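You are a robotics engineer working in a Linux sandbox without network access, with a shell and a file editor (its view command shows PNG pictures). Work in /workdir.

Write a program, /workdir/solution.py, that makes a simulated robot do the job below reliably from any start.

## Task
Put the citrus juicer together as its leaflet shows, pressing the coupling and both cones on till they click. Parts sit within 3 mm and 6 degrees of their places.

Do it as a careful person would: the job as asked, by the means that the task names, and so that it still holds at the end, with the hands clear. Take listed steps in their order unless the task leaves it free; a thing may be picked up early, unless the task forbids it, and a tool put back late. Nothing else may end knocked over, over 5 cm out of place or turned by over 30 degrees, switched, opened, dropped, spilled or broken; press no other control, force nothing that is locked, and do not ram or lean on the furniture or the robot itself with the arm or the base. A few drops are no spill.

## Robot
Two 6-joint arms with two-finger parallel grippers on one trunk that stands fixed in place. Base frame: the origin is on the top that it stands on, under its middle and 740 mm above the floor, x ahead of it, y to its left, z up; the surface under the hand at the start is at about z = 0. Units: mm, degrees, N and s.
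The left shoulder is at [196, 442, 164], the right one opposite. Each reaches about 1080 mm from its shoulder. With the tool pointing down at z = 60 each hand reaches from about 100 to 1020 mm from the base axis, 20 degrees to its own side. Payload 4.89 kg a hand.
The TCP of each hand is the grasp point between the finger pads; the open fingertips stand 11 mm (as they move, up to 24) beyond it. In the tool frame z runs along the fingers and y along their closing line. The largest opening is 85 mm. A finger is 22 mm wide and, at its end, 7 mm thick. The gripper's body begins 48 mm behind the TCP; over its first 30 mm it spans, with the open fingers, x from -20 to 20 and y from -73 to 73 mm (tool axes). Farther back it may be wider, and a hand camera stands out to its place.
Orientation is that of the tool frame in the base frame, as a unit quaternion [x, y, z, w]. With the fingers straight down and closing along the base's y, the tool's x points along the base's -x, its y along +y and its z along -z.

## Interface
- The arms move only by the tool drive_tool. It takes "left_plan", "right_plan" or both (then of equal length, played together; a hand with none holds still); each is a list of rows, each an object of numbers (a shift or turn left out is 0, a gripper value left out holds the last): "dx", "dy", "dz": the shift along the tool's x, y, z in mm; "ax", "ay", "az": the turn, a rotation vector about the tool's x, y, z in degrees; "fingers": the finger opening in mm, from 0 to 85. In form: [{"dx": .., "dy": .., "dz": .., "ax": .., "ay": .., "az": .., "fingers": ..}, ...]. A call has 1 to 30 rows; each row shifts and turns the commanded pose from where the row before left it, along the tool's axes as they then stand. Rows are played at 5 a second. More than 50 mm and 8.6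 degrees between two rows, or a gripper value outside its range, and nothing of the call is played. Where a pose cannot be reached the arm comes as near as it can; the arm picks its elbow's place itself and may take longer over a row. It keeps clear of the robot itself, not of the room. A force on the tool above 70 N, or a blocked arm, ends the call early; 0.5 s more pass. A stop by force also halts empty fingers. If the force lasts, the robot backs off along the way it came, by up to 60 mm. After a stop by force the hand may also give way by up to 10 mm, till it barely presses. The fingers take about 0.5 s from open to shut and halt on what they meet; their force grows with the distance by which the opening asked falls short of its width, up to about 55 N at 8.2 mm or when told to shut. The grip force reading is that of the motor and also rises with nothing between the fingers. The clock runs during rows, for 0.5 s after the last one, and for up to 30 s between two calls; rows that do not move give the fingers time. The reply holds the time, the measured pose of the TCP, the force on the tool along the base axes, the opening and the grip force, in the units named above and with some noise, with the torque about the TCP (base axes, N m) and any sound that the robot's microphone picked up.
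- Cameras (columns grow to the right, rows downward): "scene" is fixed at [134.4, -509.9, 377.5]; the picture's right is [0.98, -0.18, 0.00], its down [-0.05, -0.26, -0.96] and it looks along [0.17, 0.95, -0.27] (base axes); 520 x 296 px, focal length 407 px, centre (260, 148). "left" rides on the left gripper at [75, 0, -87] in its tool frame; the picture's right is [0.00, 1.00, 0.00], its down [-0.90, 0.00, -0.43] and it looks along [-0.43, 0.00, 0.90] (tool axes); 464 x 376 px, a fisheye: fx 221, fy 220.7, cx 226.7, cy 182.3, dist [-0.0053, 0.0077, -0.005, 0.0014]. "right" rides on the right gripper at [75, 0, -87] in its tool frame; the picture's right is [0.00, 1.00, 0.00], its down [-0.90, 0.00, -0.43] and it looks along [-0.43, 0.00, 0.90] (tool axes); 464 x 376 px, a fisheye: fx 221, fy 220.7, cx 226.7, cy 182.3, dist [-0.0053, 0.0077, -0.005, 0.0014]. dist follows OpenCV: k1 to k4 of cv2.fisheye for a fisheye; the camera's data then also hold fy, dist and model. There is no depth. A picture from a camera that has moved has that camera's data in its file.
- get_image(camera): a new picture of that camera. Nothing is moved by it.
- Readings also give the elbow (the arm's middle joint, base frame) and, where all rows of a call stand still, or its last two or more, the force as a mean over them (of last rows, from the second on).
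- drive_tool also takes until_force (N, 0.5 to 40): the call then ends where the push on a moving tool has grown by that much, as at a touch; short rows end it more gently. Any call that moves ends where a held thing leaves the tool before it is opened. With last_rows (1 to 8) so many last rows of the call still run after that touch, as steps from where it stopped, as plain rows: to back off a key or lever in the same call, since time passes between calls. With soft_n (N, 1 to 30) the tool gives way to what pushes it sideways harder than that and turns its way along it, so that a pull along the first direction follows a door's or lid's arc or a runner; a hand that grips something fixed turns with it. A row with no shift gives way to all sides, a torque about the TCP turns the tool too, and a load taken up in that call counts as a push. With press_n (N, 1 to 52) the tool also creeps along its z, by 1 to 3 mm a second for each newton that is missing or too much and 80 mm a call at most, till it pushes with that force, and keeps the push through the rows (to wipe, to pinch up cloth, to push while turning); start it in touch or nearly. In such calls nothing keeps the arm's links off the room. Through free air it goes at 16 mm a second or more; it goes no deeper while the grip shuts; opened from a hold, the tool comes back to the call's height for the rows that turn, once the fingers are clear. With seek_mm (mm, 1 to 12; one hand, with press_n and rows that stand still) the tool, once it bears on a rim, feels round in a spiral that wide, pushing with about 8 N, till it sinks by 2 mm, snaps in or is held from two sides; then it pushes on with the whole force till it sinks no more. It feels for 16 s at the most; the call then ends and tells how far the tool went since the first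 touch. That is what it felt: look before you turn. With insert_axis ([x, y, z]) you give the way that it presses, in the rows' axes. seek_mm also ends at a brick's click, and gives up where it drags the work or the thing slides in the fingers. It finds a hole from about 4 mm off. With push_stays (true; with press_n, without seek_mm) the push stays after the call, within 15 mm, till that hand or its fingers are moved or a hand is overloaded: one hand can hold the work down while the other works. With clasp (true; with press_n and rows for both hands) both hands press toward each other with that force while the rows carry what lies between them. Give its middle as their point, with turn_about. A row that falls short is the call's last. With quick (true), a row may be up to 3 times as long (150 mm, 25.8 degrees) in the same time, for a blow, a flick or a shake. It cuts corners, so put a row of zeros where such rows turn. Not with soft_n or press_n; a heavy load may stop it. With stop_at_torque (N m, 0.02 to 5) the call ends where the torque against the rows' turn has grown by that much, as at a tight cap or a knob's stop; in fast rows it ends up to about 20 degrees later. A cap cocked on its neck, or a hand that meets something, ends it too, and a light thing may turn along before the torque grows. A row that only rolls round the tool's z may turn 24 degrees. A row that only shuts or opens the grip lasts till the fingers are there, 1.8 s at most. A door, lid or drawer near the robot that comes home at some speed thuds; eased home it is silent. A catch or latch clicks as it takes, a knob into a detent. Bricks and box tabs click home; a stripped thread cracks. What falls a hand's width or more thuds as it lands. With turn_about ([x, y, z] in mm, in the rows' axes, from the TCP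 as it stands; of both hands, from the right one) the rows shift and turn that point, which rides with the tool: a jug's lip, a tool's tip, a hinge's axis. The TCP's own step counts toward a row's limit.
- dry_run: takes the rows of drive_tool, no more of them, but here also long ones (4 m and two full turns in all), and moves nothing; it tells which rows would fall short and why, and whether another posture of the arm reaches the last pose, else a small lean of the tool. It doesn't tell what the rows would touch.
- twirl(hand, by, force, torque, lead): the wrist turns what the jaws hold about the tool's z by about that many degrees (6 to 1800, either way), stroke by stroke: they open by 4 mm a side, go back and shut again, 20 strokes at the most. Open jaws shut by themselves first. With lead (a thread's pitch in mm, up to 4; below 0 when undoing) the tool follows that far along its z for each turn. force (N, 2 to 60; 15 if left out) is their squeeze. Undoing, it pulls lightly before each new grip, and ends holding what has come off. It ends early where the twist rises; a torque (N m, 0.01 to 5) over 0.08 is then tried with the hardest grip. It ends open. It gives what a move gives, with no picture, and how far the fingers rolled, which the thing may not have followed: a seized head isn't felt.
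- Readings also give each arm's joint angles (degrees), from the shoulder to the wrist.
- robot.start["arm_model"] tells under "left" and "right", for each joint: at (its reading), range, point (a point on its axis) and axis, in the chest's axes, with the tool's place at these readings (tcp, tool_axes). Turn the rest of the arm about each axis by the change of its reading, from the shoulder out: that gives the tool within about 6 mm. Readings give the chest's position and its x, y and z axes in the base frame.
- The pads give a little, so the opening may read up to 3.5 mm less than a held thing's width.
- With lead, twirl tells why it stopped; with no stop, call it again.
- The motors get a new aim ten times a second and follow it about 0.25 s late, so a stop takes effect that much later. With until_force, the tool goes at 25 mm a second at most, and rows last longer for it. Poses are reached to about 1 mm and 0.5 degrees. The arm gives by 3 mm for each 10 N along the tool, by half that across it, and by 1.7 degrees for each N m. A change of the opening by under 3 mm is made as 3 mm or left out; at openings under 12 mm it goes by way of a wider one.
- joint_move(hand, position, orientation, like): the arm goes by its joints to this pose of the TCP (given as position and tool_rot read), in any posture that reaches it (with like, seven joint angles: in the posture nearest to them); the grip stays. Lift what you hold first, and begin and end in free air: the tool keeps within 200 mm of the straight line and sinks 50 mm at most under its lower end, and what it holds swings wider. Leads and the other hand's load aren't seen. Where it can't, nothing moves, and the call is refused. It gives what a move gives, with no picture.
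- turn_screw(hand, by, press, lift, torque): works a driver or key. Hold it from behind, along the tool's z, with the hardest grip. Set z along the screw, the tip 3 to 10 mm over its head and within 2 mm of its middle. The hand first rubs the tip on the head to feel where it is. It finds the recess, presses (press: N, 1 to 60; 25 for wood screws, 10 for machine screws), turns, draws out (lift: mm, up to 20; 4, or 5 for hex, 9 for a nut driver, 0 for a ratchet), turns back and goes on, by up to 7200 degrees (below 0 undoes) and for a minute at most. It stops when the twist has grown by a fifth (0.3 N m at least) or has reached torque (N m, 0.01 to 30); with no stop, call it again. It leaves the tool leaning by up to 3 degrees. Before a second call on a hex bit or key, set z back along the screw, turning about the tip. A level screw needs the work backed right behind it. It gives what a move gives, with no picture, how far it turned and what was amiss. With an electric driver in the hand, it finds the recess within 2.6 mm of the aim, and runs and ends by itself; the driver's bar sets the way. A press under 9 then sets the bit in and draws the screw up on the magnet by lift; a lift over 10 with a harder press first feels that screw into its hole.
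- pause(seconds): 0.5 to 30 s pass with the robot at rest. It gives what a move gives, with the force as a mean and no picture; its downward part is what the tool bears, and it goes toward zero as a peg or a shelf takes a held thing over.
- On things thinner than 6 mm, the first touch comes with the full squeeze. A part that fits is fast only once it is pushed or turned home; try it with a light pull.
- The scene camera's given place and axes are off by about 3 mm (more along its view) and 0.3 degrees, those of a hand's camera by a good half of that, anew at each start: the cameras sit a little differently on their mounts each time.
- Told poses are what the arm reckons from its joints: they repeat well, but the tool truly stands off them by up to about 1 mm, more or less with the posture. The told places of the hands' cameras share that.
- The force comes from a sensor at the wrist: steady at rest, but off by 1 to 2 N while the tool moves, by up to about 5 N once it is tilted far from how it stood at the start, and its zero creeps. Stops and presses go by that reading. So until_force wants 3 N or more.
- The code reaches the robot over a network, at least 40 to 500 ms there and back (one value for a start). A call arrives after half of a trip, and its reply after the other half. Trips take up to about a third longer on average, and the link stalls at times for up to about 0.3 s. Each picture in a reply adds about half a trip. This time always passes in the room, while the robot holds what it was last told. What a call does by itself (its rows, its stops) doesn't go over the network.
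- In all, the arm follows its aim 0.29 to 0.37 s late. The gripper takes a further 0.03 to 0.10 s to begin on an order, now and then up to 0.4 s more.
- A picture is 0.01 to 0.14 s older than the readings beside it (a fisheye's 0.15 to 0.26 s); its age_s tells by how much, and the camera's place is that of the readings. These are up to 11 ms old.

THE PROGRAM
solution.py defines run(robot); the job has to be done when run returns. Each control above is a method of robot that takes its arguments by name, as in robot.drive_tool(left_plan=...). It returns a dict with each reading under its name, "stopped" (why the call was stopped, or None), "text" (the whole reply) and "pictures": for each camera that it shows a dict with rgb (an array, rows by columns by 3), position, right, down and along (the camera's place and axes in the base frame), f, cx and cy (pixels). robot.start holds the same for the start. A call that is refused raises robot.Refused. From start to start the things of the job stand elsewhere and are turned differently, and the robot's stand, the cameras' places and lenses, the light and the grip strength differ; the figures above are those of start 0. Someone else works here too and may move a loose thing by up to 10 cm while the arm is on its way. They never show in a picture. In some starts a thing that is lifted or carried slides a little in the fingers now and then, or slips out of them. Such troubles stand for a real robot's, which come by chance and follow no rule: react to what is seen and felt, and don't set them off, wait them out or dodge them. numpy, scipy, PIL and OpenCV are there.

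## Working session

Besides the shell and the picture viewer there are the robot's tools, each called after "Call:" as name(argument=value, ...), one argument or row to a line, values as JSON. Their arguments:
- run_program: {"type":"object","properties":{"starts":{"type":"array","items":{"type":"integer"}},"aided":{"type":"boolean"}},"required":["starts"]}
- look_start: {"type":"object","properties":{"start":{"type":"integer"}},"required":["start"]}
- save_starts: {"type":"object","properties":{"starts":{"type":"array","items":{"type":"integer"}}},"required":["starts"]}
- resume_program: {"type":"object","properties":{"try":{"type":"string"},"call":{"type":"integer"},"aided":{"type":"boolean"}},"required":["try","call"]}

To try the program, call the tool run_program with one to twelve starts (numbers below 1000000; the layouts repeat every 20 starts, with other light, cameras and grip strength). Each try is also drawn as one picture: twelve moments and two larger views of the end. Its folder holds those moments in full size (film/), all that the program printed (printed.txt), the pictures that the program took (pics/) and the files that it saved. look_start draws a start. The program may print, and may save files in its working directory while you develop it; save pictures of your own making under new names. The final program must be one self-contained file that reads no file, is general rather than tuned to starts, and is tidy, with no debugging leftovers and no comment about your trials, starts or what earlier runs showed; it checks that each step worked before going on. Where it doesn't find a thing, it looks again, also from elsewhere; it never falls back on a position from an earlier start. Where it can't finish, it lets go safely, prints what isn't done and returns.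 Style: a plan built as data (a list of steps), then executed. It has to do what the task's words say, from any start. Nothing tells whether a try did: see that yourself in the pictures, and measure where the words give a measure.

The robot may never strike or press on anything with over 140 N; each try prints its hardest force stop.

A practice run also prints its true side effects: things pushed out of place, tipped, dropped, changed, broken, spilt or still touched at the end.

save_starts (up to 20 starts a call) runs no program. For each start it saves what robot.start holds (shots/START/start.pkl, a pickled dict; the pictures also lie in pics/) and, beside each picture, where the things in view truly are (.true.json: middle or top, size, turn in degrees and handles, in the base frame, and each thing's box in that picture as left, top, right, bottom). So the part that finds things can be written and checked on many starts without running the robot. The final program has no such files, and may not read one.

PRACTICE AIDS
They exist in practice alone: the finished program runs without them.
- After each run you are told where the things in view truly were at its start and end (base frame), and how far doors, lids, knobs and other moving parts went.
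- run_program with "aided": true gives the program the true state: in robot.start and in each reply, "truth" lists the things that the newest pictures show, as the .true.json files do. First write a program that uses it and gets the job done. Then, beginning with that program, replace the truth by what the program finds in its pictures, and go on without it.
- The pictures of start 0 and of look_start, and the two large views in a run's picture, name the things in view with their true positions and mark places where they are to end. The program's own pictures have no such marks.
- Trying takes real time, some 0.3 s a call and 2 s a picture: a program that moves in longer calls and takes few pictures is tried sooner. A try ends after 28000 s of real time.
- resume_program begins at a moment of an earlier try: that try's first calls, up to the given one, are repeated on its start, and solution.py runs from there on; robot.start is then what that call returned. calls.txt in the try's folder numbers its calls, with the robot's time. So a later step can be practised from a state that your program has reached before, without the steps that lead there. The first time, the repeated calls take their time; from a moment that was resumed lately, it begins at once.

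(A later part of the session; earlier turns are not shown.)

View /workdir/v/scenes0.png

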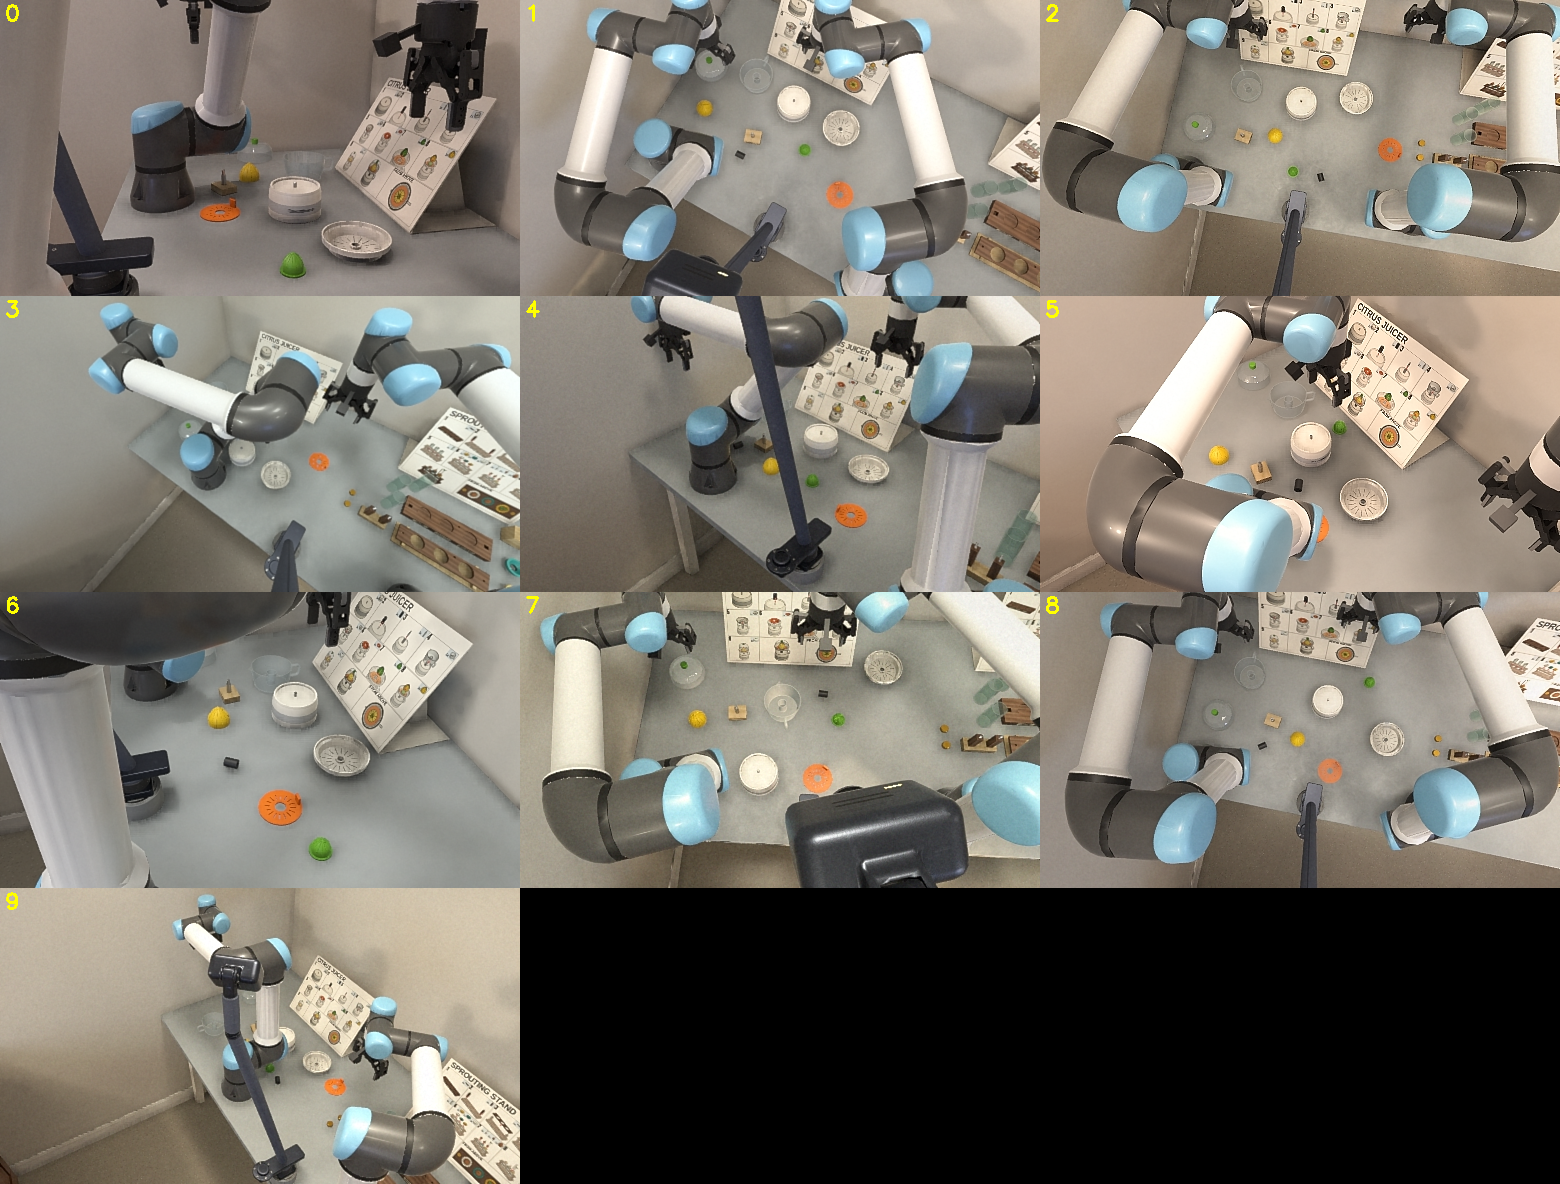

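View /workdir/v/scenes1.png

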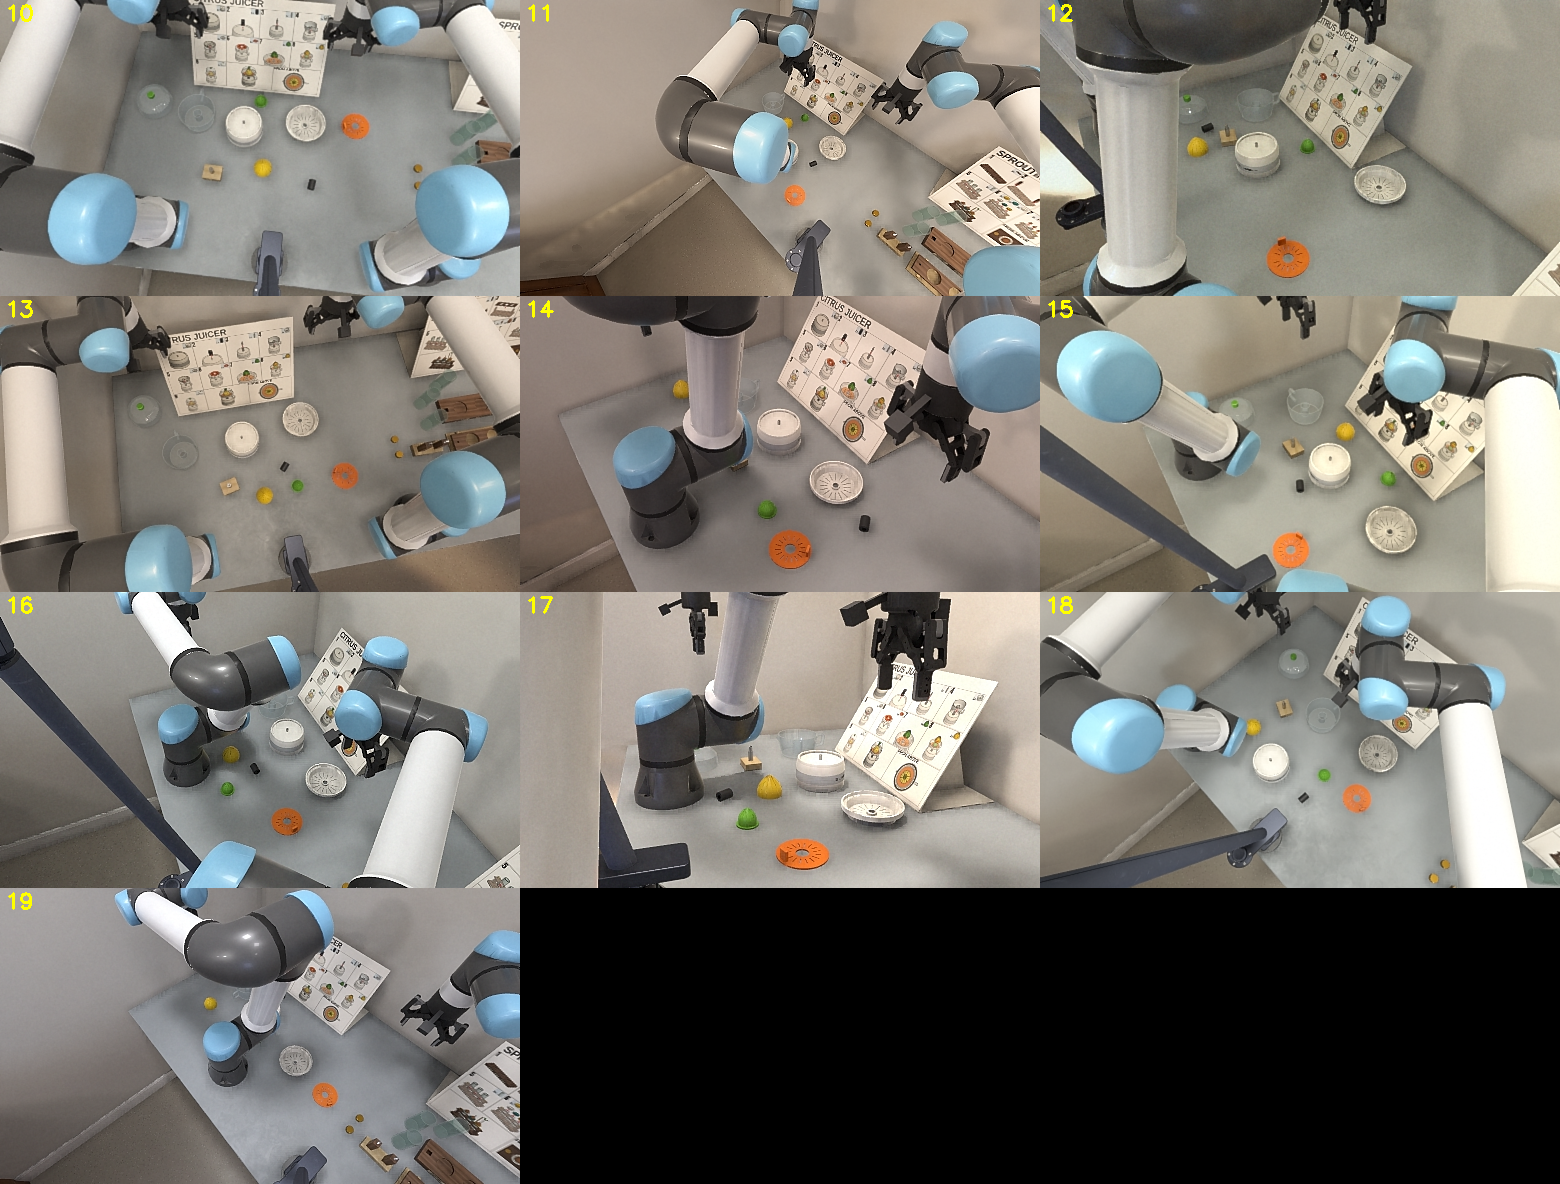

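```bash
cd /workdir; cat > tab.py <<'E'
import json,pickle,numpy as np
names=["juicer motor base","drive coupling","drive spindle","spindle holder","juice pitcher","pulp basket","pulp control ring","lime cone","lemon cone","dust cover"]
T={}
allnames=set()
for s in range(20):
    T[s]={}
    for c in ('scene','left','right'):
        for t in json.load(open(f'shots/{s}/pics/000_{c}.true.json'))['things']:
            T[s][t['name']]=t; allnames.add(t['name'])
print(allnames)
for n in names:
    print(n)
    for s in range(20):
        t=T[s].get(n)
        print('  ',s, None if t is None else (t['centre'],t['size'],t['yaw'],t['tilt'],{k:v for k,v in t.items() if k not in('name','centre','size','yaw','tilt','box','foot_top_z')}))
for s in range(20):
    d=pickle.load(open(f'shots/{s}/start.pkl','rb'))
    print(s,d['left_position'],d['left_tool_rot'],d['right_position'],d['right_tool_rot'],d['chest position'],d['arm_model']['left']['point'][0],d['arm_model']['right']['point'][0],d['left_joint angles'])
E
python3 tab.py
```

```text
{'pulp control ring', 'spindle holder', 'juice pitcher', 'drive spindle', 'stand post', 'lime cone', 'pulp basket', 'citrus juicer leaflet', 'drive coupling', 'juicer motor base', 'lemon cone', 'brass thumb nut', 'glass vase', 'post holder', 'dust cover'}
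juicer motor base
   0 ([350.0, 291.0, 37.0], [116.0, 116.0, 74.0], 0.0, 0, {})
   1 ([408.0, 129.0, 37.0], [116.0, 116.0, 74.0], 104.0, 0, {})
   2 ([395.0, 46.0, 37.0], [116.0, 116.0, 74.0], -57.0, 0, {})
   3 ([215.0, 355.0, 37.0], [116.0, 116.0, 74.0], 177.0, 0, {})
   4 ([407.0, 271.0, 37.0], [116.0, 116.0, 74.0], 87.0, 0, {})
   5 ([371.0, 539.0, 37.0], [116.0, 116.0, 74.0], -5.0, 0, {})
   6 ([404.0, 183.0, 37.0], [116.0, 116.0, 74.0], -157.0, 0, {})
   7 ([141.0, 146.0, 37.0], [116.0, 116.0, 74.0], -168.0, 0, {})
   8 ([376.0, 10.0, 37.0], [116.0, 116.0, 74.0], 174.0, 0, {})
   9 ([355.0, 537.0, 37.0], [116.0, 116.0, 74.0], 37.0, 0, {})
   10 ([395.0, 120.0, 37.0], [116.0, 116.0, 74.0], 77.0, 0, {})
   11 ([206.0, 319.0, 37.0], [116.0, 116.0, 74.0], 163.0, 0, {})
   12 ([344.0, 52.0, 37.0], [116.0, 116.0, 74.0], -55.0, 0, {})
   13 ([410.0, 100.0, 37.0], [116.0, 116.0, 74.0], 78.0, 0, {})
   14 ([410.0, 485.0, 37.0], [116.0, 116.0, 74.0], 53.0, 0, {})
   15 ([354.0, 190.0, 37.0], [116.0, 116.0, 74.0], -95.0, 0, {})
   16 ([402.0, 395.0, 37.0], [116.0, 116.0, 74.0], 64.0, 0, {})
   17 ([408.0, 391.0, 37.0], [116.0, 116.0, 74.0], 45.0, 0, {})
   18 ([162.0, 151.0, 37.0], [116.0, 116.0, 74.0], -25.0, 0, {})
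   19 ([333.0, 503.0, 37.0], [116.0, 116.0, 74.0], -85.0, 0, {})
drive coupling
   0 ([384.0, 396.0, 11.0], [22.0, 22.0, 30.0], -76.0, 91, {})
   1 ([166.0, 206.0, 11.0], [22.0, 22.0, 30.0], -88.0, 91, {})
   2 ([137.0, -71.0, 11.0], [22.0, 22.0, 30.0], -155.0, 91, {})
   3 ([343.0, 304.0, 11.0], [22.0, 22.0, 30.0], 33.0, 91, {})
   4 ([220.0, 482.0, 11.0], [22.0, 22.0, 30.0], -13.0, 91, {})
   5 ([273.0, 459.0, 11.0], [22.0, 22.0, 30.0], 49.0, 91, {})
   6 ([206.0, 47.0, 11.0], [22.0, 22.0, 30.0], 146.0, 91, {})
   7 ([428.0, -42.0, 11.0], [22.0, 22.0, 30.0], 83.0, 91, {})
   8 ([169.0, 217.0, 11.0], [22.0, 22.0, 30.0], 124.0, 91, {})
   9 ([216.0, 364.0, 11.0], [22.0, 22.0, 30.0], -118.0, 91, {})
   10 ([238.0, -104.0, 11.0], [22.0, 22.0, 30.0], 171.0, 91, {})
   11 ([264.0, 198.0, 11.0], [22.0, 22.0, 30.0], 158.0, 91, {})
   12 ([280.0, 268.0, 11.0], [22.0, 22.0, 30.0], 10.0, 91, {})
   13 ([298.0, -27.0, 11.0], [22.0, 22.0, 30.0], 138.0, 91, {})
   14 ([412.0, 156.0, 11.0], [22.0, 22.0, 30.0], -141.0, 91, {})
   15 ([257.0, 187.0, 11.0], [22.0, 22.0, 30.0], 63.0, 91, {})
   16 ([259.0, 327.0, 11.0], [22.0, 22.0, 30.0], -89.0, 91, {})
   17 ([174.0, 366.0, 11.0], [22.0, 22.0, 30.0], -150.0, 91, {})
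   18 ([162.0, 3.0, 11.0], [22.0, 22.0, 30.0], -3.0, 91, {})
   19 ([463.0, 540.0, 11.0], [22.0, 22.0, 30.0], 136.0, 91, {})
drive spindle
   0 ([209.0, 456.0, 31.0], [13.0, 13.0, 54.0], -65.0, 0, {})
   1 ([244.0, 199.0, 31.0], [13.0, 13.0, 54.0], -72.0, 0, {})
   2 ([241.0, 240.0, 31.0], [13.0, 13.0, 54.0], -100.0, 0, {})
   3 ([198.0, 486.0, 31.0], [13.0, 13.0, 54.0], -117.0, 0, {})
   4 ([283.0, 419.0, 31.0], [13.0, 13.0, 54.0], -90.0, 0, {})
   5 ([211.0, 554.0, 31.0], [13.0, 13.0, 54.0], -103.0, 0, {})
   6 ([260.0, 308.0, 31.0], [13.0, 13.0, 54.0], -85.0, 0, {})
   7 ([347.0, 231.0, 31.0], [13.0, 13.0, 54.0], -84.0, 0, {})
   8 ([271.0, 198.0, 31.0], [13.0, 13.0, 54.0], -98.0, 0, {})
   9 ([304.0, 688.0, 31.0], [13.0, 13.0, 54.0], -105.0, 0, {})
   10 ([242.0, 199.0, 31.0], [13.0, 13.0, 54.0], -91.0, 0, {})
   11 ([177.0, 478.0, 31.0], [13.0, 13.0, 54.0], -72.0, 0, {})
   12 ([316.0, 193.0, 31.0], [13.0, 13.0, 54.0], -106.0, 0, {})
   13 ([263.0, 168.0, 31.0], [13.0, 13.0, 54.0], -77.0, 0, {})
   14 ([277.0, 487.0, 31.0], [13.0, 13.0, 54.0], -91.0, 0, {})
   15 ([310.0, 314.0, 31.0], [13.0, 13.0, 54.0], -92.0, 0, {})
   16 ([259.0, 546.0, 31.0], [13.0, 13.0, 54.0], -83.0, 0, {})
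   17 ([274.0, 549.0, 31.0], [13.0, 13.0, 54.0], -87.0, 0, {})
   18 ([332.0, 275.0, 31.0], [13.0, 13.0, 54.0], -115.0, 0, {})
   19 ([143.0, 577.0, 31.0], [13.0, 13.0, 54.0], -72.0, 0, {})
spindle holder
   0 ([209.0, 456.0, 9.0], [56.0, 44.0, 18.0], -65.0, 0, {})
   1 ([244.0, 199.0, 9.0], [56.0, 44.0, 18.0], -72.0, 0, {})
   2 ([241.0, 240.0, 9.0], [56.0, 44.0, 18.0], -100.0, 0, {})
   3 ([198.0, 486.0, 9.0], [56.0, 44.0, 18.0], -117.0, 0, {})
   4 ([283.0, 419.0, 9.0], [56.0, 44.0, 18.0], -90.0, 0, {})
   5 ([211.0, 554.0, 9.0], [56.0, 44.0, 18.0], -103.0, 0, {})
   6 ([260.0, 308.0, 9.0], [56.0, 44.0, 18.0], -85.0, 0, {})
   7 ([347.0, 231.0, 9.0], [56.0, 44.0, 18.0], -84.0, 0, {})
   8 ([271.0, 197.0, 9.0], [56.0, 44.0, 18.0], -98.0, 0, {})
   9 None
   10 ([242.0, 199.0, 9.0], [56.0, 44.0, 18.0], -91.0, 0, {})
   11 ([177.0, 478.0, 9.0], [56.0, 44.0, 18.0], -72.0, 0, {})
   12 ([316.0, 193.0, 9.0], [56.0, 44.0, 18.0], -106.0, 0, {})
   13 None
   14 None
   15 ([310.0, 314.0, 9.0], [56.0, 44.0, 18.0], -92.0, 0, {})
   16 ([259.0, 546.0, 9.0], [56.0, 44.0, 18.0], -83.0, 0, {})
   17 ([274.0, 549.0, 9.0], [56.0, 44.0, 18.0], -87.0, 0, {})
   18 ([332.0, 275.0, 9.0], [56.0, 44.0, 18.0], -115.0, 0, {})
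   19 ([143.0, 577.0, 9.0], [56.0, 44.0, 18.0], -72.0, 0, {})
juice pitcher
   0 ([445.0, 516.0, 30.0], [159.0, 116.0, 60.0], 0.0, 0, {})
   1 ([443.0, 290.0, 30.0], [159.0, 116.0, 60.0], 1.0, 0, {})
   2 ([434.0, 261.0, 30.0], [159.0, 116.0, 60.0], 27.0, 0, {})
   3 ([429.0, 668.0, 30.0], [159.0, 116.0, 60.0], -79.0, 0, {})
   4 ([447.0, 515.0, 30.0], [159.0, 116.0, 60.0], -9.0, 0, {})
   5 ([423.0, 716.0, 30.0], [159.0, 116.0, 60.0], -22.0, 0, {})
   6 ([399.0, 338.0, 30.0], [159.0, 116.0, 60.0], -1.0, 0, {})
   7 ([364.0, 86.0, 30.0], [159.0, 116.0, 60.0], -169.0, 0, {})
   8 ([433.0, 313.0, 30.0], [159.0, 116.0, 60.0], 1.0, 0, {})
   9 ([124.0, 799.0, 30.0], [159.0, 116.0, 60.0], 176.0, 0, {})
   10 ([432.0, 272.0, 30.0], [159.0, 116.0, 60.0], -1.0, 0, {})
   11 ([378.0, 569.0, 30.0], [159.0, 116.0, 60.0], -2.0, 0, {})
   12 ([456.0, 275.0, 30.0], [159.0, 116.0, 60.0], 0.0, 0, {})
   13 ([409.0, 310.0, 30.0], [159.0, 116.0, 60.0], 8.0, 0, {})
   14 ([408.0, 679.0, 30.0], [159.0, 116.0, 60.0], 11.0, 0, {})
   15 ([416.0, 432.0, 30.0], [159.0, 116.0, 60.0], 96.0, 0, {})
   16 ([435.0, 566.0, 30.0], [159.0, 116.0, 60.0], -10.0, 0, {})
   17 ([438.0, 620.0, 30.0], [159.0, 116.0, 60.0], 5.0, 0, {})
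   18 ([406.0, 153.0, 30.0], [159.0, 116.0, 60.0], -5.0, 0, {})
   19 ([356.0, 668.0, 30.0], [159.0, 116.0, 60.0], -179.0, 0, {})
pulp basket
   0 ([421.0, 120.0, 13.0], [125.0, 125.0, 26.0], -41.0, 0, {})
   1 ([413.0, -54.0, 13.0], [125.0, 125.0, 26.0], 8.0, 0, {})
   2 ([455.0, -156.0, 13.0], [125.0, 125.0, 26.0], -85.0, 0, {})
   3 ([211.0, 176.0, 13.0], [125.0, 125.0, 26.0], -133.0, 0, {})
   4 ([411.0, 81.0, 13.0], [125.0, 125.0, 26.0], -91.0, 0, {})
   5 ([386.0, 322.0, 13.0], [125.0, 125.0, 26.0], -91.0, 0, {})
   6 ([450.0, -4.0, 13.0], [125.0, 125.0, 26.0], -74.0, 0, {})
   7 ([531.0, -238.0, 13.0], [125.0, 125.0, 26.0], -76.0, 0, {})
   8 ([284.0, -234.0, 13.0], [125.0, 125.0, 26.0], 160.0, 0, {})
   9 ([418.0, 356.0, 13.0], [125.0, 125.0, 26.0], -91.0, 0, {})
   10 ([435.0, -71.0, 13.0], [125.0, 125.0, 26.0], 89.0, 0, {})
   11 ([388.0, 187.0, 13.0], [125.0, 125.0, 26.0], 103.0, 0, {})
   12 ([561.0, -189.0, 13.0], [125.0, 125.0, 26.0], -87.0, 0, {})
   13 ([452.0, -113.0, 13.0], [125.0, 125.0, 26.0], -87.0, 0, {})
   14 ([432.0, 277.0, 13.0], [125.0, 125.0, 26.0], -176.0, 0, {})
   15 ([383.0, -45.0, 13.0], [125.0, 125.0, 26.0], 175.0, 0, {})
   16 ([441.0, 194.0, 13.0], [125.0, 125.0, 26.0], -89.0, 0, {})
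   17 ([449.0, 212.0, 13.0], [125.0, 125.0, 26.0], -75.0, 0, {})
   18 ([438.0, -63.0, 13.0], [125.0, 125.0, 26.0], -167.0, 0, {})
   19 ([267.0, 267.0, 13.0], [125.0, 125.0, 26.0], -101.0, 0, {})
pulp control ring
   0 ([188.0, 322.0, 12.0], [90.0, 90.0, 23.0], 35.0, 0, {})
   1 ([209.0, -155.0, 12.0], [90.0, 90.0, 23.0], 42.0, 0, {})
   2 ([283.0, -314.0, 12.0], [90.0, 90.0, 23.0], -114.0, 0, {})
   3 ([381.0, 51.0, 12.0], [90.0, 90.0, 23.0], -102.0, 0, {})
   4 ([224.0, 14.0, 12.0], [90.0, 90.0, 23.0], 108.0, 0, {})
   5 ([232.0, 344.0, 12.0], [90.0, 90.0, 23.0], 138.0, 0, {})
   6 ([275.0, -95.0, 12.0], [90.0, 90.0, 23.0], 2.0, 0, {})
   7 ([146.0, -30.0, 12.0], [90.0, 90.0, 23.0], -35.0, 0, {})
   8 ([128.0, -50.0, 12.0], [90.0, 90.0, 23.0], -36.0, 0, {})
   9 ([410.0, 214.0, 12.0], [90.0, 90.0, 23.0], 8.0, 0, {})
   10 ([451.0, -234.0, 12.0], [90.0, 90.0, 23.0], 105.0, 0, {})
   11 ([99.0, 160.0, 12.0], [90.0, 90.0, 23.0], 177.0, 0, {})
   12 ([267.0, -250.0, 12.0], [90.0, 90.0, 23.0], 81.0, 0, {})
   13 ([233.0, -225.0, 12.0], [90.0, 90.0, 23.0], 55.0, 0, {})
   14 ([245.0, 201.0, 12.0], [90.0, 90.0, 23.0], -53.0, 0, {})
   15 ([145.0, 44.0, 12.0], [90.0, 90.0, 23.0], 25.0, 0, {})
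   16 ([272.0, 116.0, 12.0], [90.0, 90.0, 23.0], -82.0, 0, {})
   17 ([265.0, 116.0, 12.0], [90.0, 90.0, 23.0], -163.0, 0, {})
   18 ([284.0, -114.0, 12.0], [90.0, 90.0, 23.0], -114.0, 0, {})
   19 ([255.0, 106.0, 12.0], [90.0, 90.0, 23.0], -120.0, 0, {})
lime cone
   0 ([289.0, 69.0, 17.0], [44.0, 44.0, 34.0], -173.0, 0, {})
   1 ([289.0, 21.0, 17.0], [44.0, 44.0, 34.0], -62.0, 0, {})
   2 ([141.0, 34.0, 17.0], [44.0, 44.0, 34.0], -126.0, 0, {})
   3 ([476.0, 489.0, 17.0], [44.0, 44.0, 34.0], 37.0, 0, {})
   4 ([256.0, 182.0, 17.0], [44.0, 44.0, 34.0], -19.0, 0, {})
   5 ([492.0, 559.0, 17.0], [44.0, 44.0, 34.0], -107.0, 0, {})
   6 ([316.0, -212.0, 17.0], [44.0, 44.0, 34.0], 70.0, 0, {})
   7 ([342.0, -93.0, 17.0], [44.0, 44.0, 34.0], -154.0, 0, {})
   8 ([493.0, -136.0, 17.0], [44.0, 44.0, 34.0], -130.0, 0, {})
   9 ([227.0, 443.0, 17.0], [44.0, 44.0, 34.0], -28.0, 0, {})
   10 ([506.0, 80.0, 17.0], [44.0, 44.0, 34.0], 95.0, 0, {})
   11 ([437.0, 402.0, 17.0], [44.0, 44.0, 34.0], -149.0, 0, {})
   12 ([493.0, 41.0, 17.0], [44.0, 44.0, 34.0], 92.0, 0, {})
   13 ([227.0, -58.0, 17.0], [44.0, 44.0, 34.0], 89.0, 0, {})
   14 ([259.0, 311.0, 17.0], [44.0, 44.0, 34.0], 21.0, 0, {})
   15 ([485.0, 84.0, 17.0], [44.0, 44.0, 34.0], 73.0, 0, {})
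   16 ([152.0, 289.0, 17.0], [44.0, 44.0, 34.0], -48.0, 0, {})
   17 ([198.0, 243.0, 17.0], [44.0, 44.0, 34.0], -19.0, 0, {})
   18 ([263.0, 10.0, 17.0], [44.0, 44.0, 34.0], -82.0, 0, {})
   19 ([228.0, 447.0, 17.0], [44.0, 44.0, 34.0], 80.0, 0, {})
lemon cone
   0 ([286.0, 534.0, 23.0], [56.0, 56.0, 46.0], -175.0, 0, {})
   1 ([253.0, 400.0, 23.0], [56.0, 56.0, 46.0], -73.0, 0, {})
   2 ([264.0, 124.0, 23.0], [56.0, 56.0, 46.0], 92.0, 0, {})
   3 ([361.0, 457.0, 23.0], [56.0, 56.0, 46.0], 101.0, 0, {})
   4 ([215.0, 318.0, 23.0], [56.0, 56.0, 46.0], -174.0, 0, {})
   5 ([143.0, 673.0, 23.0], [56.0, 56.0, 46.0], 28.0, 0, {})
   6 ([211.0, 210.0, 23.0], [56.0, 56.0, 46.0], 38.0, 0, {})
   7 ([319.0, 357.0, 23.0], [56.0, 56.0, 46.0], -117.0, 0, {})
   8 ([221.0, 93.0, 23.0], [56.0, 56.0, 46.0], -167.0, 0, {})
   9 ([207.0, 618.0, 23.0], [56.0, 56.0, 46.0], -160.0, 0, {})
   10 ([275.0, 49.0, 23.0], [56.0, 56.0, 46.0], 97.0, 0, {})
   11 ([345.0, 443.0, 23.0], [56.0, 56.0, 46.0], -62.0, 0, {})
   12 ([224.0, 191.0, 23.0], [56.0, 56.0, 46.0], -112.0, 0, {})
   13 ([214.0, 58.0, 23.0], [56.0, 56.0, 46.0], 63.0, 0, {})
   14 ([289.0, 827.0, 23.0], [56.0, 56.0, 46.0], 133.0, 0, {})
   15 ([480.0, 286.0, 23.0], [56.0, 56.0, 46.0], -59.0, 0, {})
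   16 ([208.0, 414.0, 23.0], [56.0, 56.0, 46.0], -17.0, 0, {})
   17 ([276.0, 366.0, 23.0], [56.0, 56.0, 46.0], 88.0, 0, {})
   18 ([206.0, 299.0, 23.0], [56.0, 56.0, 46.0], -174.0, 0, {})
   19 ([192.0, 721.0, 23.0], [56.0, 56.0, 46.0], -6.0, 0, {})
dust cover
   0 ([334.0, 731.0, 32.0], [116.0, 116.0, 64.0], -39.0, 0, {})
   1 ([402.0, 461.0, 32.0], [116.0, 116.0, 64.0], 153.0, 0, {})
   2 ([247.0, 412.0, 32.0], [116.0, 116.0, 64.0], 83.0, 0, {})
   3 ([176.0, 638.0, 32.0], [116.0, 116.0, 64.0], 98.0, 0, {})
   4 ([180.0, 610.0, 32.0], [116.0, 116.0, 64.0], -85.0, 0, {})
   5 ([393.0, 898.0, 32.0], [116.0, 116.0, 64.0], 7.0, 0, {})
   6 ([214.0, 540.0, 32.0], [116.0, 116.0, 64.0], 79.0, 0, {})
   7 ([485.0, 412.0, 32.0], [116.0, 116.0, 64.0], 14.0, 0, {})
   8 ([252.0, 405.0, 32.0], [116.0, 116.0, 64.0], -76.0, 0, {})
   9 ([416.0, 923.0, 32.0], [116.0, 116.0, 64.0], -156.0, 0, {})
   10 ([461.0, 427.0, 32.0], [116.0, 116.0, 64.0], 179.0, 0, {})
   11 ([172.0, 703.0, 32.0], [116.0, 116.0, 64.0], -117.0, 0, {})
   12 ([264.0, 388.0, 32.0], [116.0, 116.0, 64.0], -62.0, 0, {})
   13 ([581.0, 425.0, 32.0], [116.0, 116.0, 64.0], 174.0, 0, {})
   14 ([415.0, 837.0, 32.0], [116.0, 116.0, 64.0], 77.0, 0, {})
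   15 ([223.0, 527.0, 32.0], [116.0, 116.0, 64.0], -22.0, 0, {})
   16 ([334.0, 759.0, 32.0], [116.0, 116.0, 64.0], -105.0, 0, {})
   17 ([136.0, 600.0, 32.0], [116.0, 116.0, 64.0], 14.0, 0, {})
   18 ([481.0, 385.0, 32.0], [116.0, 116.0, 64.0], 178.0, 0, {})
   19 ([335.0, 863.0, 32.0], [116.0, 116.0, 64.0], 103.0, 0, {})
0 [156.0, 670.2, 371.3] [0.0, 1.0, 0.001, 0.0] [474.9, 2.5, 269.0] [0.0, 1.0, 0.0, 0.0] [0.0, 0.1, 164.0] [60.0, 420.0, 0.0] [60.0, -420.0, 0.0] [-99.0, -35.5, 0.0, 110.3, 74.9, 90.0, -99.1]
1 [323.2, 347.3, 354.2] [0.0, 1.0, 0.0, -0.001] [466.9, 85.5, 334.2] [0.0, 1.0, 0.001, 0.0] [0.0, 0.1, 164.1] [60.0, 420.0, 0.0] [60.0, -420.0, 0.0] [-14.0, -35.1, 0.0, 112.6, 77.4, 90.0, -14.0]
2 [506.7, 239.2, 276.2] [0.0, 1.0, 0.001, 0.001] [594.9, -286.3, 302.3] [0.0, 1.0, -0.001, 0.001] [0.1, -0.1, 163.9] [60.0, 420.0, 0.0] [60.0, -420.0, 0.0] [5.9, -3.1, 0.0, 103.4, 100.4, 90.1, 5.9]
3 [152.9, 667.7, 271.3] [-0.001, 1.0, -0.001, 0.0] [384.1, 59.8, 332.4] [0.0, 1.0, 0.0, 0.0] [0.1, 0.2, 164.0] [60.0, 420.0, 0.0] [60.0, -420.0, 0.0] [-99.9, -38.3, 0.0, 126.0, 87.6, 90.0, -99.8]
4 [152.3, 667.5, 282.1] [0.0, 1.0, 0.0, 0.0] [466.6, 86.9, 344.5] [0.0, 1.0, 0.0, 0.0] [-0.0, 0.2, 164.0] [60.0, 420.0, 0.0] [60.0, -420.0, 0.0] [-100.0, -38.4, 0.0, 124.5, 86.1, 90.0, -100.0]
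5 [363.7, 485.9, 300.2] [0.0, 1.0, 0.001, 0.0] [387.5, 29.4, 370.2] [0.0, 1.0, 0.0, 0.0] [-0.1, 0.0, 163.9] [60.0, 420.0, 0.0] [60.0, -420.0, 0.0] [-37.8, -29.9, 0.0, 118.5, 88.7, 90.0, -37.8]
6 [402.7, 454.9, 343.4] [0.001, 1.0, -0.001, 0.0] [386.6, 38.5, 315.9] [0.0, 1.0, 0.0, 0.0] [0.1, -0.0, 163.8] [60.0, 420.0, 0.0] [60.0, -420.0, 0.0] [-28.8, -24.0, 0.0, 109.2, 85.1, 89.9, -28.9]
7 [409.5, 384.1, 268.3] [0.0, 1.0, 0.0, 0.0] [387.7, -2.0, 361.6] [-0.001, 1.0, 0.0, -0.001] [0.1, -0.1, 164.1] [60.0, 420.0, 0.0] [60.0, -420.0, 0.0] [-16.5, -22.8, 0.0, 119.4, 96.7, 90.0, -16.5]
8 [450.8, 334.0, 283.4] [0.0, 1.0, 0.001, 0.001] [560.5, -31.0, 269.5] [0.0, 1.0, 0.0, 0.001] [-0.0, -0.1, 164.1] [60.0, 420.0, 0.0] [60.0, -420.0, 0.0] [-7.1, -15.3, 0.0, 112.5, 97.2, 90.0, -7.1]
9 [206.8, 922.5, 306.2] [0.0, 1.0, 0.0, 0.0] [383.5, 61.6, 279.0] [0.001, 1.0, 0.0, -0.002] [-0.0, -0.0, 163.9] [60.0, 420.0, 0.0] [60.0, -420.0, 0.0] [-88.5, 2.2, 0.0, 93.8, 95.9, 90.0, -88.5]
10 [489.2, 274.8, 351.3] [0.0, 1.0, 0.0, 0.0] [541.9, -146.2, 280.7] [0.0, 1.0, 0.0, 0.0] [0.1, 0.0, 164.0] [60.0, 420.0, 0.0] [60.0, -420.0, 0.0] [1.5, -8.0, 0.0, 96.8, 88.8, 90.0, 1.5]
11 [396.6, 446.4, 267.8] [-0.001, 1.0, 0.0, 0.0] [466.3, 89.4, 293.9] [0.0, 1.0, 0.0, 0.0] [-0.0, 0.0, 163.9] [60.0, 420.0, 0.0] [60.0, -420.0, 0.0] [-27.9, -25.1, 0.0, 120.8, 95.8, 90.0, -27.8]
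12 [438.9, 350.4, 311.1] [0.0, 1.0, 0.0, 0.001] [559.6, -46.1, 360.7] [0.0, 1.0, 0.0, 0.001] [0.0, 0.1, 164.1] [60.0, 420.0, 0.0] [60.0, -420.0, 0.0] [-10.0, -17.9, 0.0, 110.2, 92.3, 90.0, -9.9]
13 [576.8, 302.0, 364.1] [0.0, 1.0, 0.0, 0.0] [609.3, -187.5, 313.4] [0.0, 1.0, 0.0, 0.0] [-0.1, 0.0, 164.1] [60.0, 420.0, 0.0] [60.0, -420.0, 0.0] [-1.8, 2.9, 0.0, 84.5, 87.4, 90.0, -1.8]
14 [204.9, 788.9, 271.3] [0.0, 1.0, -0.001, 0.0] [382.9, 64.9, 320.8] [0.0, 1.0, 0.001, 0.0] [-0.1, -0.0, 164.1] [60.0, 420.0, 0.0] [60.0, -420.0, 0.0] [-88.3, -15.6, 0.0, 114.4, 98.7, 90.0, -88.3]
15 [378.7, 413.9, 346.8] [0.0, 1.0, -0.001, 0.001] [385.9, 42.7, 322.5] [0.0, 1.0, 0.0, 0.0] [0.0, 0.0, 163.9] [60.0, 420.0, 0.0] [60.0, -420.0, 0.0] [-23.8, -28.1, 0.0, 110.8, 82.8, 89.9, -23.8]
16 [162.2, 675.5, 290.9] [0.0, 1.0, 0.0, 0.0] [387.2, 24.6, 328.8] [0.0, 1.0, 0.001, 0.0] [0.1, -0.1, 164.0] [60.0, 420.0, 0.0] [60.0, -420.0, 0.0] [-97.4, -36.1, 0.0, 122.4, 86.2, 90.0, -97.3]
17 [163.3, 676.6, 301.0] [0.0, 1.0, 0.0, 0.0] [385.2, 50.8, 290.5] [0.0, 1.0, 0.0, 0.0] [0.2, -0.1, 164.0] [60.0, 420.0, 0.0] [60.0, -420.0, 0.0] [-97.1, -35.8, 0.0, 120.8, 85.0, 90.0, -97.1]
18 [401.6, 391.2, 288.7] [0.002, 1.0, 0.001, 0.0] [385.7, 46.3, 314.5] [0.001, 1.0, -0.001, 0.0] [-0.1, 0.0, 164.1] [60.0, 420.0, 0.0] [60.0, -420.0, 0.0] [-18.1, -24.4, 0.0, 117.4, 92.9, 90.1, -18.3]
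19 [203.9, 796.1, 269.4] [0.0, 1.0, 0.001, 0.0] [473.9, 28.8, 280.9] [-0.001, 1.0, 0.0, 0.001] [-0.0, 0.2, 163.9] [60.0, 420.0, 0.0] [60.0, -420.0, 0.0] [-88.5, -14.6, 0.0, 114.0, 99.4, 90.0, -88.5]
```

```bash
cd /workdir; python3 - <<'E'
import json
for s in range(20):
    seen={}
    for c in ('scene','left','right'):
        for t in json.load(open(f'shots/{s}/pics/000_{c}.true.json'))['things']:
            if t['name'] in('citrus juicer leaflet','post holder','brass thumb nut','glass vase'): seen[t['name']]={k:v for k,v in t.items() if k not in('box','name')}
    print(s,seen.get('citrus juicer leaflet'),[ (k,v['centre']) for k,v in seen.items() if k!='citrus juicer leaflet'])
E
```

```text
0 None [('brass thumb nut', [271.0, -175.0, 8.0]), ('glass vase', [361.0, -305.0, 50.0])]
1 {'centre': [640.0, 100.0, 133.0], 'size': [420.0, 193.0, 265.0], 'yaw': -90.0, 'tilt': 0, 'foot_top_z': [0.0, 265.0]} []
2 {'centre': [640.0, 100.0, 133.0], 'size': [420.0, 193.0, 265.0], 'yaw': -90.0, 'tilt': 0, 'foot_top_z': [0.0, 265.0]} [('glass vase', [494.0, -630.0, 50.0]), ('brass thumb nut', [326.0, -425.0, 8.0])]
3 None [('brass thumb nut', [271.0, -125.0, 8.0]), ('glass vase', [441.0, -255.0, 50.0])]
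4 {'centre': [640.0, 300.0, 133.0], 'size': [420.0, 193.0, 265.0], 'yaw': -90.0, 'tilt': 0, 'foot_top_z': [0.0, 265.0]} []
5 {'centre': [640.0, 550.0, 133.0], 'size': [420.0, 193.0, 265.0], 'yaw': -90.0, 'tilt': 0, 'foot_top_z': [0.0, 265.0]} [('glass vase', [441.0, -105.0, 50.0]), ('brass thumb nut', [326.0, 25.0, 8.0])]
6 {'centre': [640.0, 200.0, 133.0], 'size': [420.0, 193.0, 265.0], 'yaw': -90.0, 'tilt': 0, 'foot_top_z': [0.0, 265.0]} []
7 {'centre': [633.0, 74.0, 133.0], 'size': [420.0, 193.0, 265.0], 'yaw': -89.0, 'tilt': 0, 'foot_top_z': [0.0, 265.0]} []
8 {'centre': [640.0, 100.0, 133.0], 'size': [420.0, 193.0, 265.0], 'yaw': -90.0, 'tilt': 0, 'foot_top_z': [0.0, 265.0]} []
9 None [('glass vase', [441.0, -55.0, 50.0]), ('brass thumb nut', [271.0, 75.0, 8.0]), ('post holder', [276.0, -25.0, 10.0])]
10 {'centre': [640.0, 100.0, 133.0], 'size': [420.0, 193.0, 265.0], 'yaw': -90.0, 'tilt': 0, 'foot_top_z': [0.0, 265.0]} [('brass thumb nut', [326.0, -425.0, 8.0])]
11 {'centre': [590.0, 400.0, 133.0], 'size': [420.0, 193.0, 265.0], 'yaw': -90.0, 'tilt': 0, 'foot_top_z': [0.0, 265.0]} [('brass thumb nut', [221.0, -125.0, 8.0]), ('glass vase', [391.0, -255.0, 50.0])]
12 {'centre': [644.0, 112.0, 133.0], 'size': [420.0, 193.0, 265.0], 'yaw': -91.0, 'tilt': 0, 'foot_top_z': [0.0, 265.0]} []
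13 {'centre': [640.0, 100.0, 133.0], 'size': [420.0, 193.0, 265.0], 'yaw': -90.0, 'tilt': 0, 'foot_top_z': [0.0, 265.0]} []
14 None [('brass thumb nut', [271.0, -25.0, 8.0]), ('glass vase', [441.0, -155.0, 50.0]), ('post holder', [276.0, -125.0, 10.0])]
15 {'centre': [643.0, 174.0, 133.0], 'size': [420.0, 193.0, 265.0], 'yaw': -91.0, 'tilt': 0, 'foot_top_z': [0.0, 265.0]} []
16 None [('brass thumb nut', [271.0, -125.0, 8.0]), ('glass vase', [441.0, -255.0, 50.0])]
17 None [('brass thumb nut', [271.0, -125.0, 8.0]), ('glass vase', [441.0, -255.0, 50.0])]
18 {'centre': [635.0, 74.0, 133.0], 'size': [420.0, 193.0, 265.0], 'yaw': -88.0, 'tilt': 0, 'foot_top_z': [0.0, 265.0]} []
19 None [('glass vase', [444.0, -230.0, 50.0]), ('brass thumb nut', [221.0, -25.0, 8.0])]
```

Call:
look_start(
  start=13,
)

```text
time_s: 0.0
left_position: [576.8, 302.0, 364.1]
left_tool_rot: [0.0, 1.0, 0.0, 0.0]
left_force: [0.0, 0.0, 0.0]
left_wrist_torque: [0.0, 0.0, 0.0]
left_finger_gap: 85.3
left_gripper_force: 0.1
left_joint angles: [-1.8, 2.9, 0.0, 84.5, 87.4, 90.0, -1.8]
left_elbow: [81.9, 414.0, 588.0]
right_position: [609.3, -187.5, 313.4]
right_tool_rot: [0.0, 1.0, 0.0, 0.0]
right_force: [0.0, 0.0, 0.0]
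right_wrist_torque: [0.0, 0.0, 0.0]
right_finger_gap: 85.3
right_gripper_force: 0.1
right_joint angles: [10.0, 12.2, 0.0, 81.3, 93.5, 90.0, 10.0]
right_elbow: [147.0, -398.0, 579.0]
chest position: [-0.1, 0.0, 164.1]
chest axes: [[1.0, 0.0, 0.0], [0.0, 1.0, 0.0], [0.0, 0.0, 1.0]]
pictures: runs/002_start13/pics/000_scene.png, runs/002_start13/pics/000_right.png, runs/002_start13/pics/000_left.png
```

```bash
cd /workdir; mkdir -p dev; cat > dev/lib0.py <<'E'
import numpy as np, pickle, math
from scipy.spatial.transform import Rotation as Rot
DOWN=np.diag([-1.,1.,-1.])
def rz(a): return Rot.from_euler('z',a,degrees=True).as_matrix()
def ry(a): return Rot.from_euler('y',a,degrees=True).as_matrix()
def rx(a): return Rot.from_euler('x',a,degrees=True).as_matrix()
CAM=np.array([75.,0,-87])
class Arm:
    def __init__(s,robot):
        s.r=robot; s.last=robot.start; s.n=0
        s.truth={}
        s.note(robot.start)
    def note(s,r):
        for t in r.get('truth') or []:
            s.truth[t['name']]=t
    def pose(s,h):
        return np.array(s.last[h+'_position']),Rot.from_quat(s.last[h+'_tool_rot']).as_matrix()
    def rows(s,h,p,R,step=45.,ang=8.,fingers=None,frm=None):
        p0,R0=frm or s.pose(h)
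        p=np.array(p,float)
        rv=Rot.from_matrix(R0.T@R).as_rotvec(degrees=True)
        n=max(1,math.ceil(np.linalg.norm(p-p0)/step),math.ceil(np.linalg.norm(rv)/ang))
        out=[];Rc=R0
        for i in range(n):
            d=Rc.T@(p-p0)/n
            row=dict(dx=d[0],dy=d[1],dz=d[2],ax=rv[0]/n,ay=rv[1]/n,az=rv[2]/n)
            if fingers is not None: row['fingers']=fingers
            out.append({k:float(v) for k,v in row.items()})
            Rc=Rc@Rot.from_rotvec(rv/n,degrees=True).as_matrix()
        return out
    def drive(s,h,rows,**kw):
        for i in range(0,len(rows),30):
            s.last=s.r.drive_tool(**{h+'_plan':rows[i:i+30]},**kw)
            s.note(s.last)
            if s.last['stopped']: print('STOP',s.last['stopped']);break
        return s.last
    def move(s,h,p,R=None,step=45.,ang=8.,fingers=None,**kw):
        if R is None: R=s.pose(h)[1]
        r=s.drive(h,s.rows(h,p,R,step,ang,fingers),**kw)
        q,Q=s.pose(h)
        print('move',h,np.round(p,1),'err',np.round(q-p,1),np.round(Rot.from_matrix(Q@R.T).as_rotvec(degrees=True),1),'F',r[h+'_force'],'t',r['time_s'],list(r.get('pictures',{})))
        return r
    def snap(s,h,name):
        r=s.r.get_image(camera=h)
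        s.note(r)
        pickle.dump(dict(pic=r['pictures'][h],truth=r.get('truth'),pose=s.pose(h) if h!='scene' else None),open(f'{name}.pkl','wb'))
        return r
E
cat dev/lib0.py > solution.py; cat >> solution.py <<'E'
def run(robot):
    a=Arm(robot)
    print(robot.start.keys())
    h='left'
    a.move('right',[450,-350,400])
    print(a.last['text']); print(a.last.keys())
    a.move(h,[400,200,380],DOWN)
    R=ry(-36)@DOWN
    n=np.array([-0.88,0,0.47]); up=np.array([0.47,0,0.88])
    c=np.array([615,100,133.])
    k=0
    for (dy,du,dist) in [(0,0,330),(130,50,190),(0,50,190),(-130,50,190),(-130,-40,200),(0,-40,200),(130,-40,200)]:
        cam=c+n*dist+up*du+[0,dy,0]
        p=cam-R@CAM
        a.move(h,p,R)
        r=a.snap(h,f'leaf{k}');k+=1
    print(r['text'],r.keys())
    a.move(h,[400,200,300],DOWN)
E
```

```text
(no output)
```

Call:
run_program(
  starts=[13],
  aided=true,
)

```text
start 13: the program ran to its end; ended at 20 s after 17 calls; force stops 0; side effects: none; picture: runs/003_start13/film.png
truly, at the start (base frame, mm): juicer motor base middle [410.0, 100.0, 37.0], turned 78.0 degrees; drive spindle middle [263.0, 168.0, 31.0], turned -77.0 degrees; juice pitcher middle [409.0, 310.0, 30.0], turned 8.0 degrees; pulp basket middle [452.0, -113.0, 13.0], turned -87.0 degrees; pulp control ring middle [233.0, -225.0, 12.0], turned 55.0 degrees; dust cover middle [581.0, 425.0, 32.0], turned 174.0 degrees; drive coupling middle [298.0, -27.0, 11.0], turned 138.0 degrees; lime cone middle [227.0, -58.0, 17.0], turned 89.0 degrees; lemon cone middle [214.0, 58.0, 23.0], turned 63.0 degrees; citrus juicer leaflet middle [640.0, 100.0, 133.0], turned -90.0 degrees
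truly, at the end (base frame, mm): juicer motor base middle [410.0, 100.0, 37.0], turned 78.0 degrees; drive spindle middle [263.0, 168.0, 31.0], turned -77.0 degrees; juice pitcher middle [409.0, 310.0, 30.0], turned 8.0 degrees; pulp basket middle [452.0, -113.0, 13.0], turned -87.0 degrees; pulp control ring middle [233.0, -225.0, 12.0], turned 55.0 degrees; dust cover middle [581.0, 425.0, 32.0], turned 174.0 degrees; drive coupling middle [298.0, -27.0, 11.0], turned 138.0 degrees; lime cone middle [227.0, -58.0, 17.0], turned 89.0 degrees; lemon cone middle [214.0, 58.0, 23.0], turned 63.0 degrees; spindle holder middle [263.0, 168.0, 9.0], turned -77.0 degrees; citrus juicer leaflet middle [640.0, 100.0, 133.0], turned -90.0 degrees; glass vase middle [441.0, -555.0, 50.0], turned -90.0 degrees; brass thumb nut middle [326.0, -425.0, 8.0], turned -90.0 degrees; stand post middle [276.0, -497.0, 51.0], turned -90.0 degrees; glass vase middle [361.0, -555.0, 50.0], turned -90.0 degrees; brass thumb nut middle [271.0, -425.0, 8.0], turned -90.0 degrees
'left_gripper_force', 'left_joint angles', 'left_elbow', 'right_position', 'right_tool_rot', 'right_force', 'right_wrist_torque', 'right_finger_gap', 'right_gripper_force', 'right_joint angles', 'right_elbow', 'chest position', 'chest axes', 'truth', 'pictures', 'arm_model'])
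move right [ 450 -350  400] err [ 0.3 -0.3 -0.1] [ 0.1 -0.2  0. ] F [-0.5, 0.4, -0.1] t 2.0 []
time_s: 2.0
left_position: [576.8, 301.9, 364.0]
left_tool_rot: [0.0, 1.0, 0.0, 0.0]
left_force: [-0.1, -0.1, 0.2]
left_wrist_torque: [0.01, -0.01, 0.0]
left_finger_gap: 85.3
left_gripper_force: 0.1
left_joint angles: [-1.8, 2.9, 0.0, 84.5, 87.4, 90.0, -1.8]
left_elbow: [81.9, 414.0, 588.0]
right_position: [450.3, -350.3, 399.9]
right_tool_rot: [0.0, 1.0, 0.001, 0.002]
right_force: [-0.5, 0.4, -0.1]
right_wrist_torque: [-0.04, -0.05, -0.01]
right_finger_gap: 85.3
right_gripper_force: 0.1
right_joint angles: [-9.7, -15.5, 0.0, 95.5, 80.2, 89.9, -9.7]
right_elbow: [-51.2, -394.2, 574.0]
right joints allow a turn about the tool's z of: [180.0, -160.0]
chest position: [-0.1, 0.0, 164.1]
chest axes: [[1.0, -0.0001, 0.0], [0.0001, 1.0, 0.0], [0.0, 0.0, 1.0]]
dict_keys(['stopped', 'text', 'time_s', 'left_position', 'left_tool_rot', 'left_force', 'left_wrist_torque', 'left_finger_gap', 'left_gripper_force', 'left_joint angles', 'left_elbow', 'right_position', 'right_tool_rot', 'right_force', 'right_wrist_torque', 'right_finger_gap', 'right_gripper_force', 'right_joint angles', 'right_elbow', "right joints allow a turn about the tool's z of", 'chest position', 'chest axes', 'truth', 'pictures'])
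move left [400 200 380] err [-0.4  0.5 -0.3] [ 0.1 -0.1  0. ] F [0.3, 0.2, 0.2] t 3.9 []
move left [436.4 100.  261.8] err [-0.6 -0.1  0.3] [-0.1  0.1  0.2] F [-0.9, 0.8, 0.4] t 5.8 []
move left [583.1 230.  240. ] err [ 1.3 -1.2  0.4] [-0.3  0.1  0.1] F [-0.8, 0.6, 0.2] t 8.1 []
move left [583.1 100.  240. ] err [-1.6 -0.1 -1.2] [ 0.4 -0.  -0.2] F [-0.8, 0.2, 0.3] t 9.9 []
move left [583.1 -30.  240. ] err [-0.1 -0.4  0.7] [ 0.  -0.3 -0.1] F [-0.9, 0.2, 0.5] t 11.8 []
move left [532.  -30.  165.5] err [-0.3  0.5  0.5] [-0.1  0.1 -0.1] F [-0.7, 0.7, 0.5] t 13.7 []
move left [532.  100.  165.5] err [-0.4  0.7 -0.1] [-0.3  0.1  0.1] F [-1.1, 0.6, 0.5] t 15.5 []
move left [532.  230.  165.5] err [-0.1 -0.5 -0.2] [ 0.  -0.1 -0.1] F [-1.3, 0.5, 0.5] t 17.4 []
taken dict_keys(['stopped', 'text', 'taken', 'truth', 'pictures'])
move left [400 200 300] err [-0.2 -0.6 -0.1] [ 0.  -0.3  0. ] F [0.3, 0.6, 0.3] t 19.6 []
```

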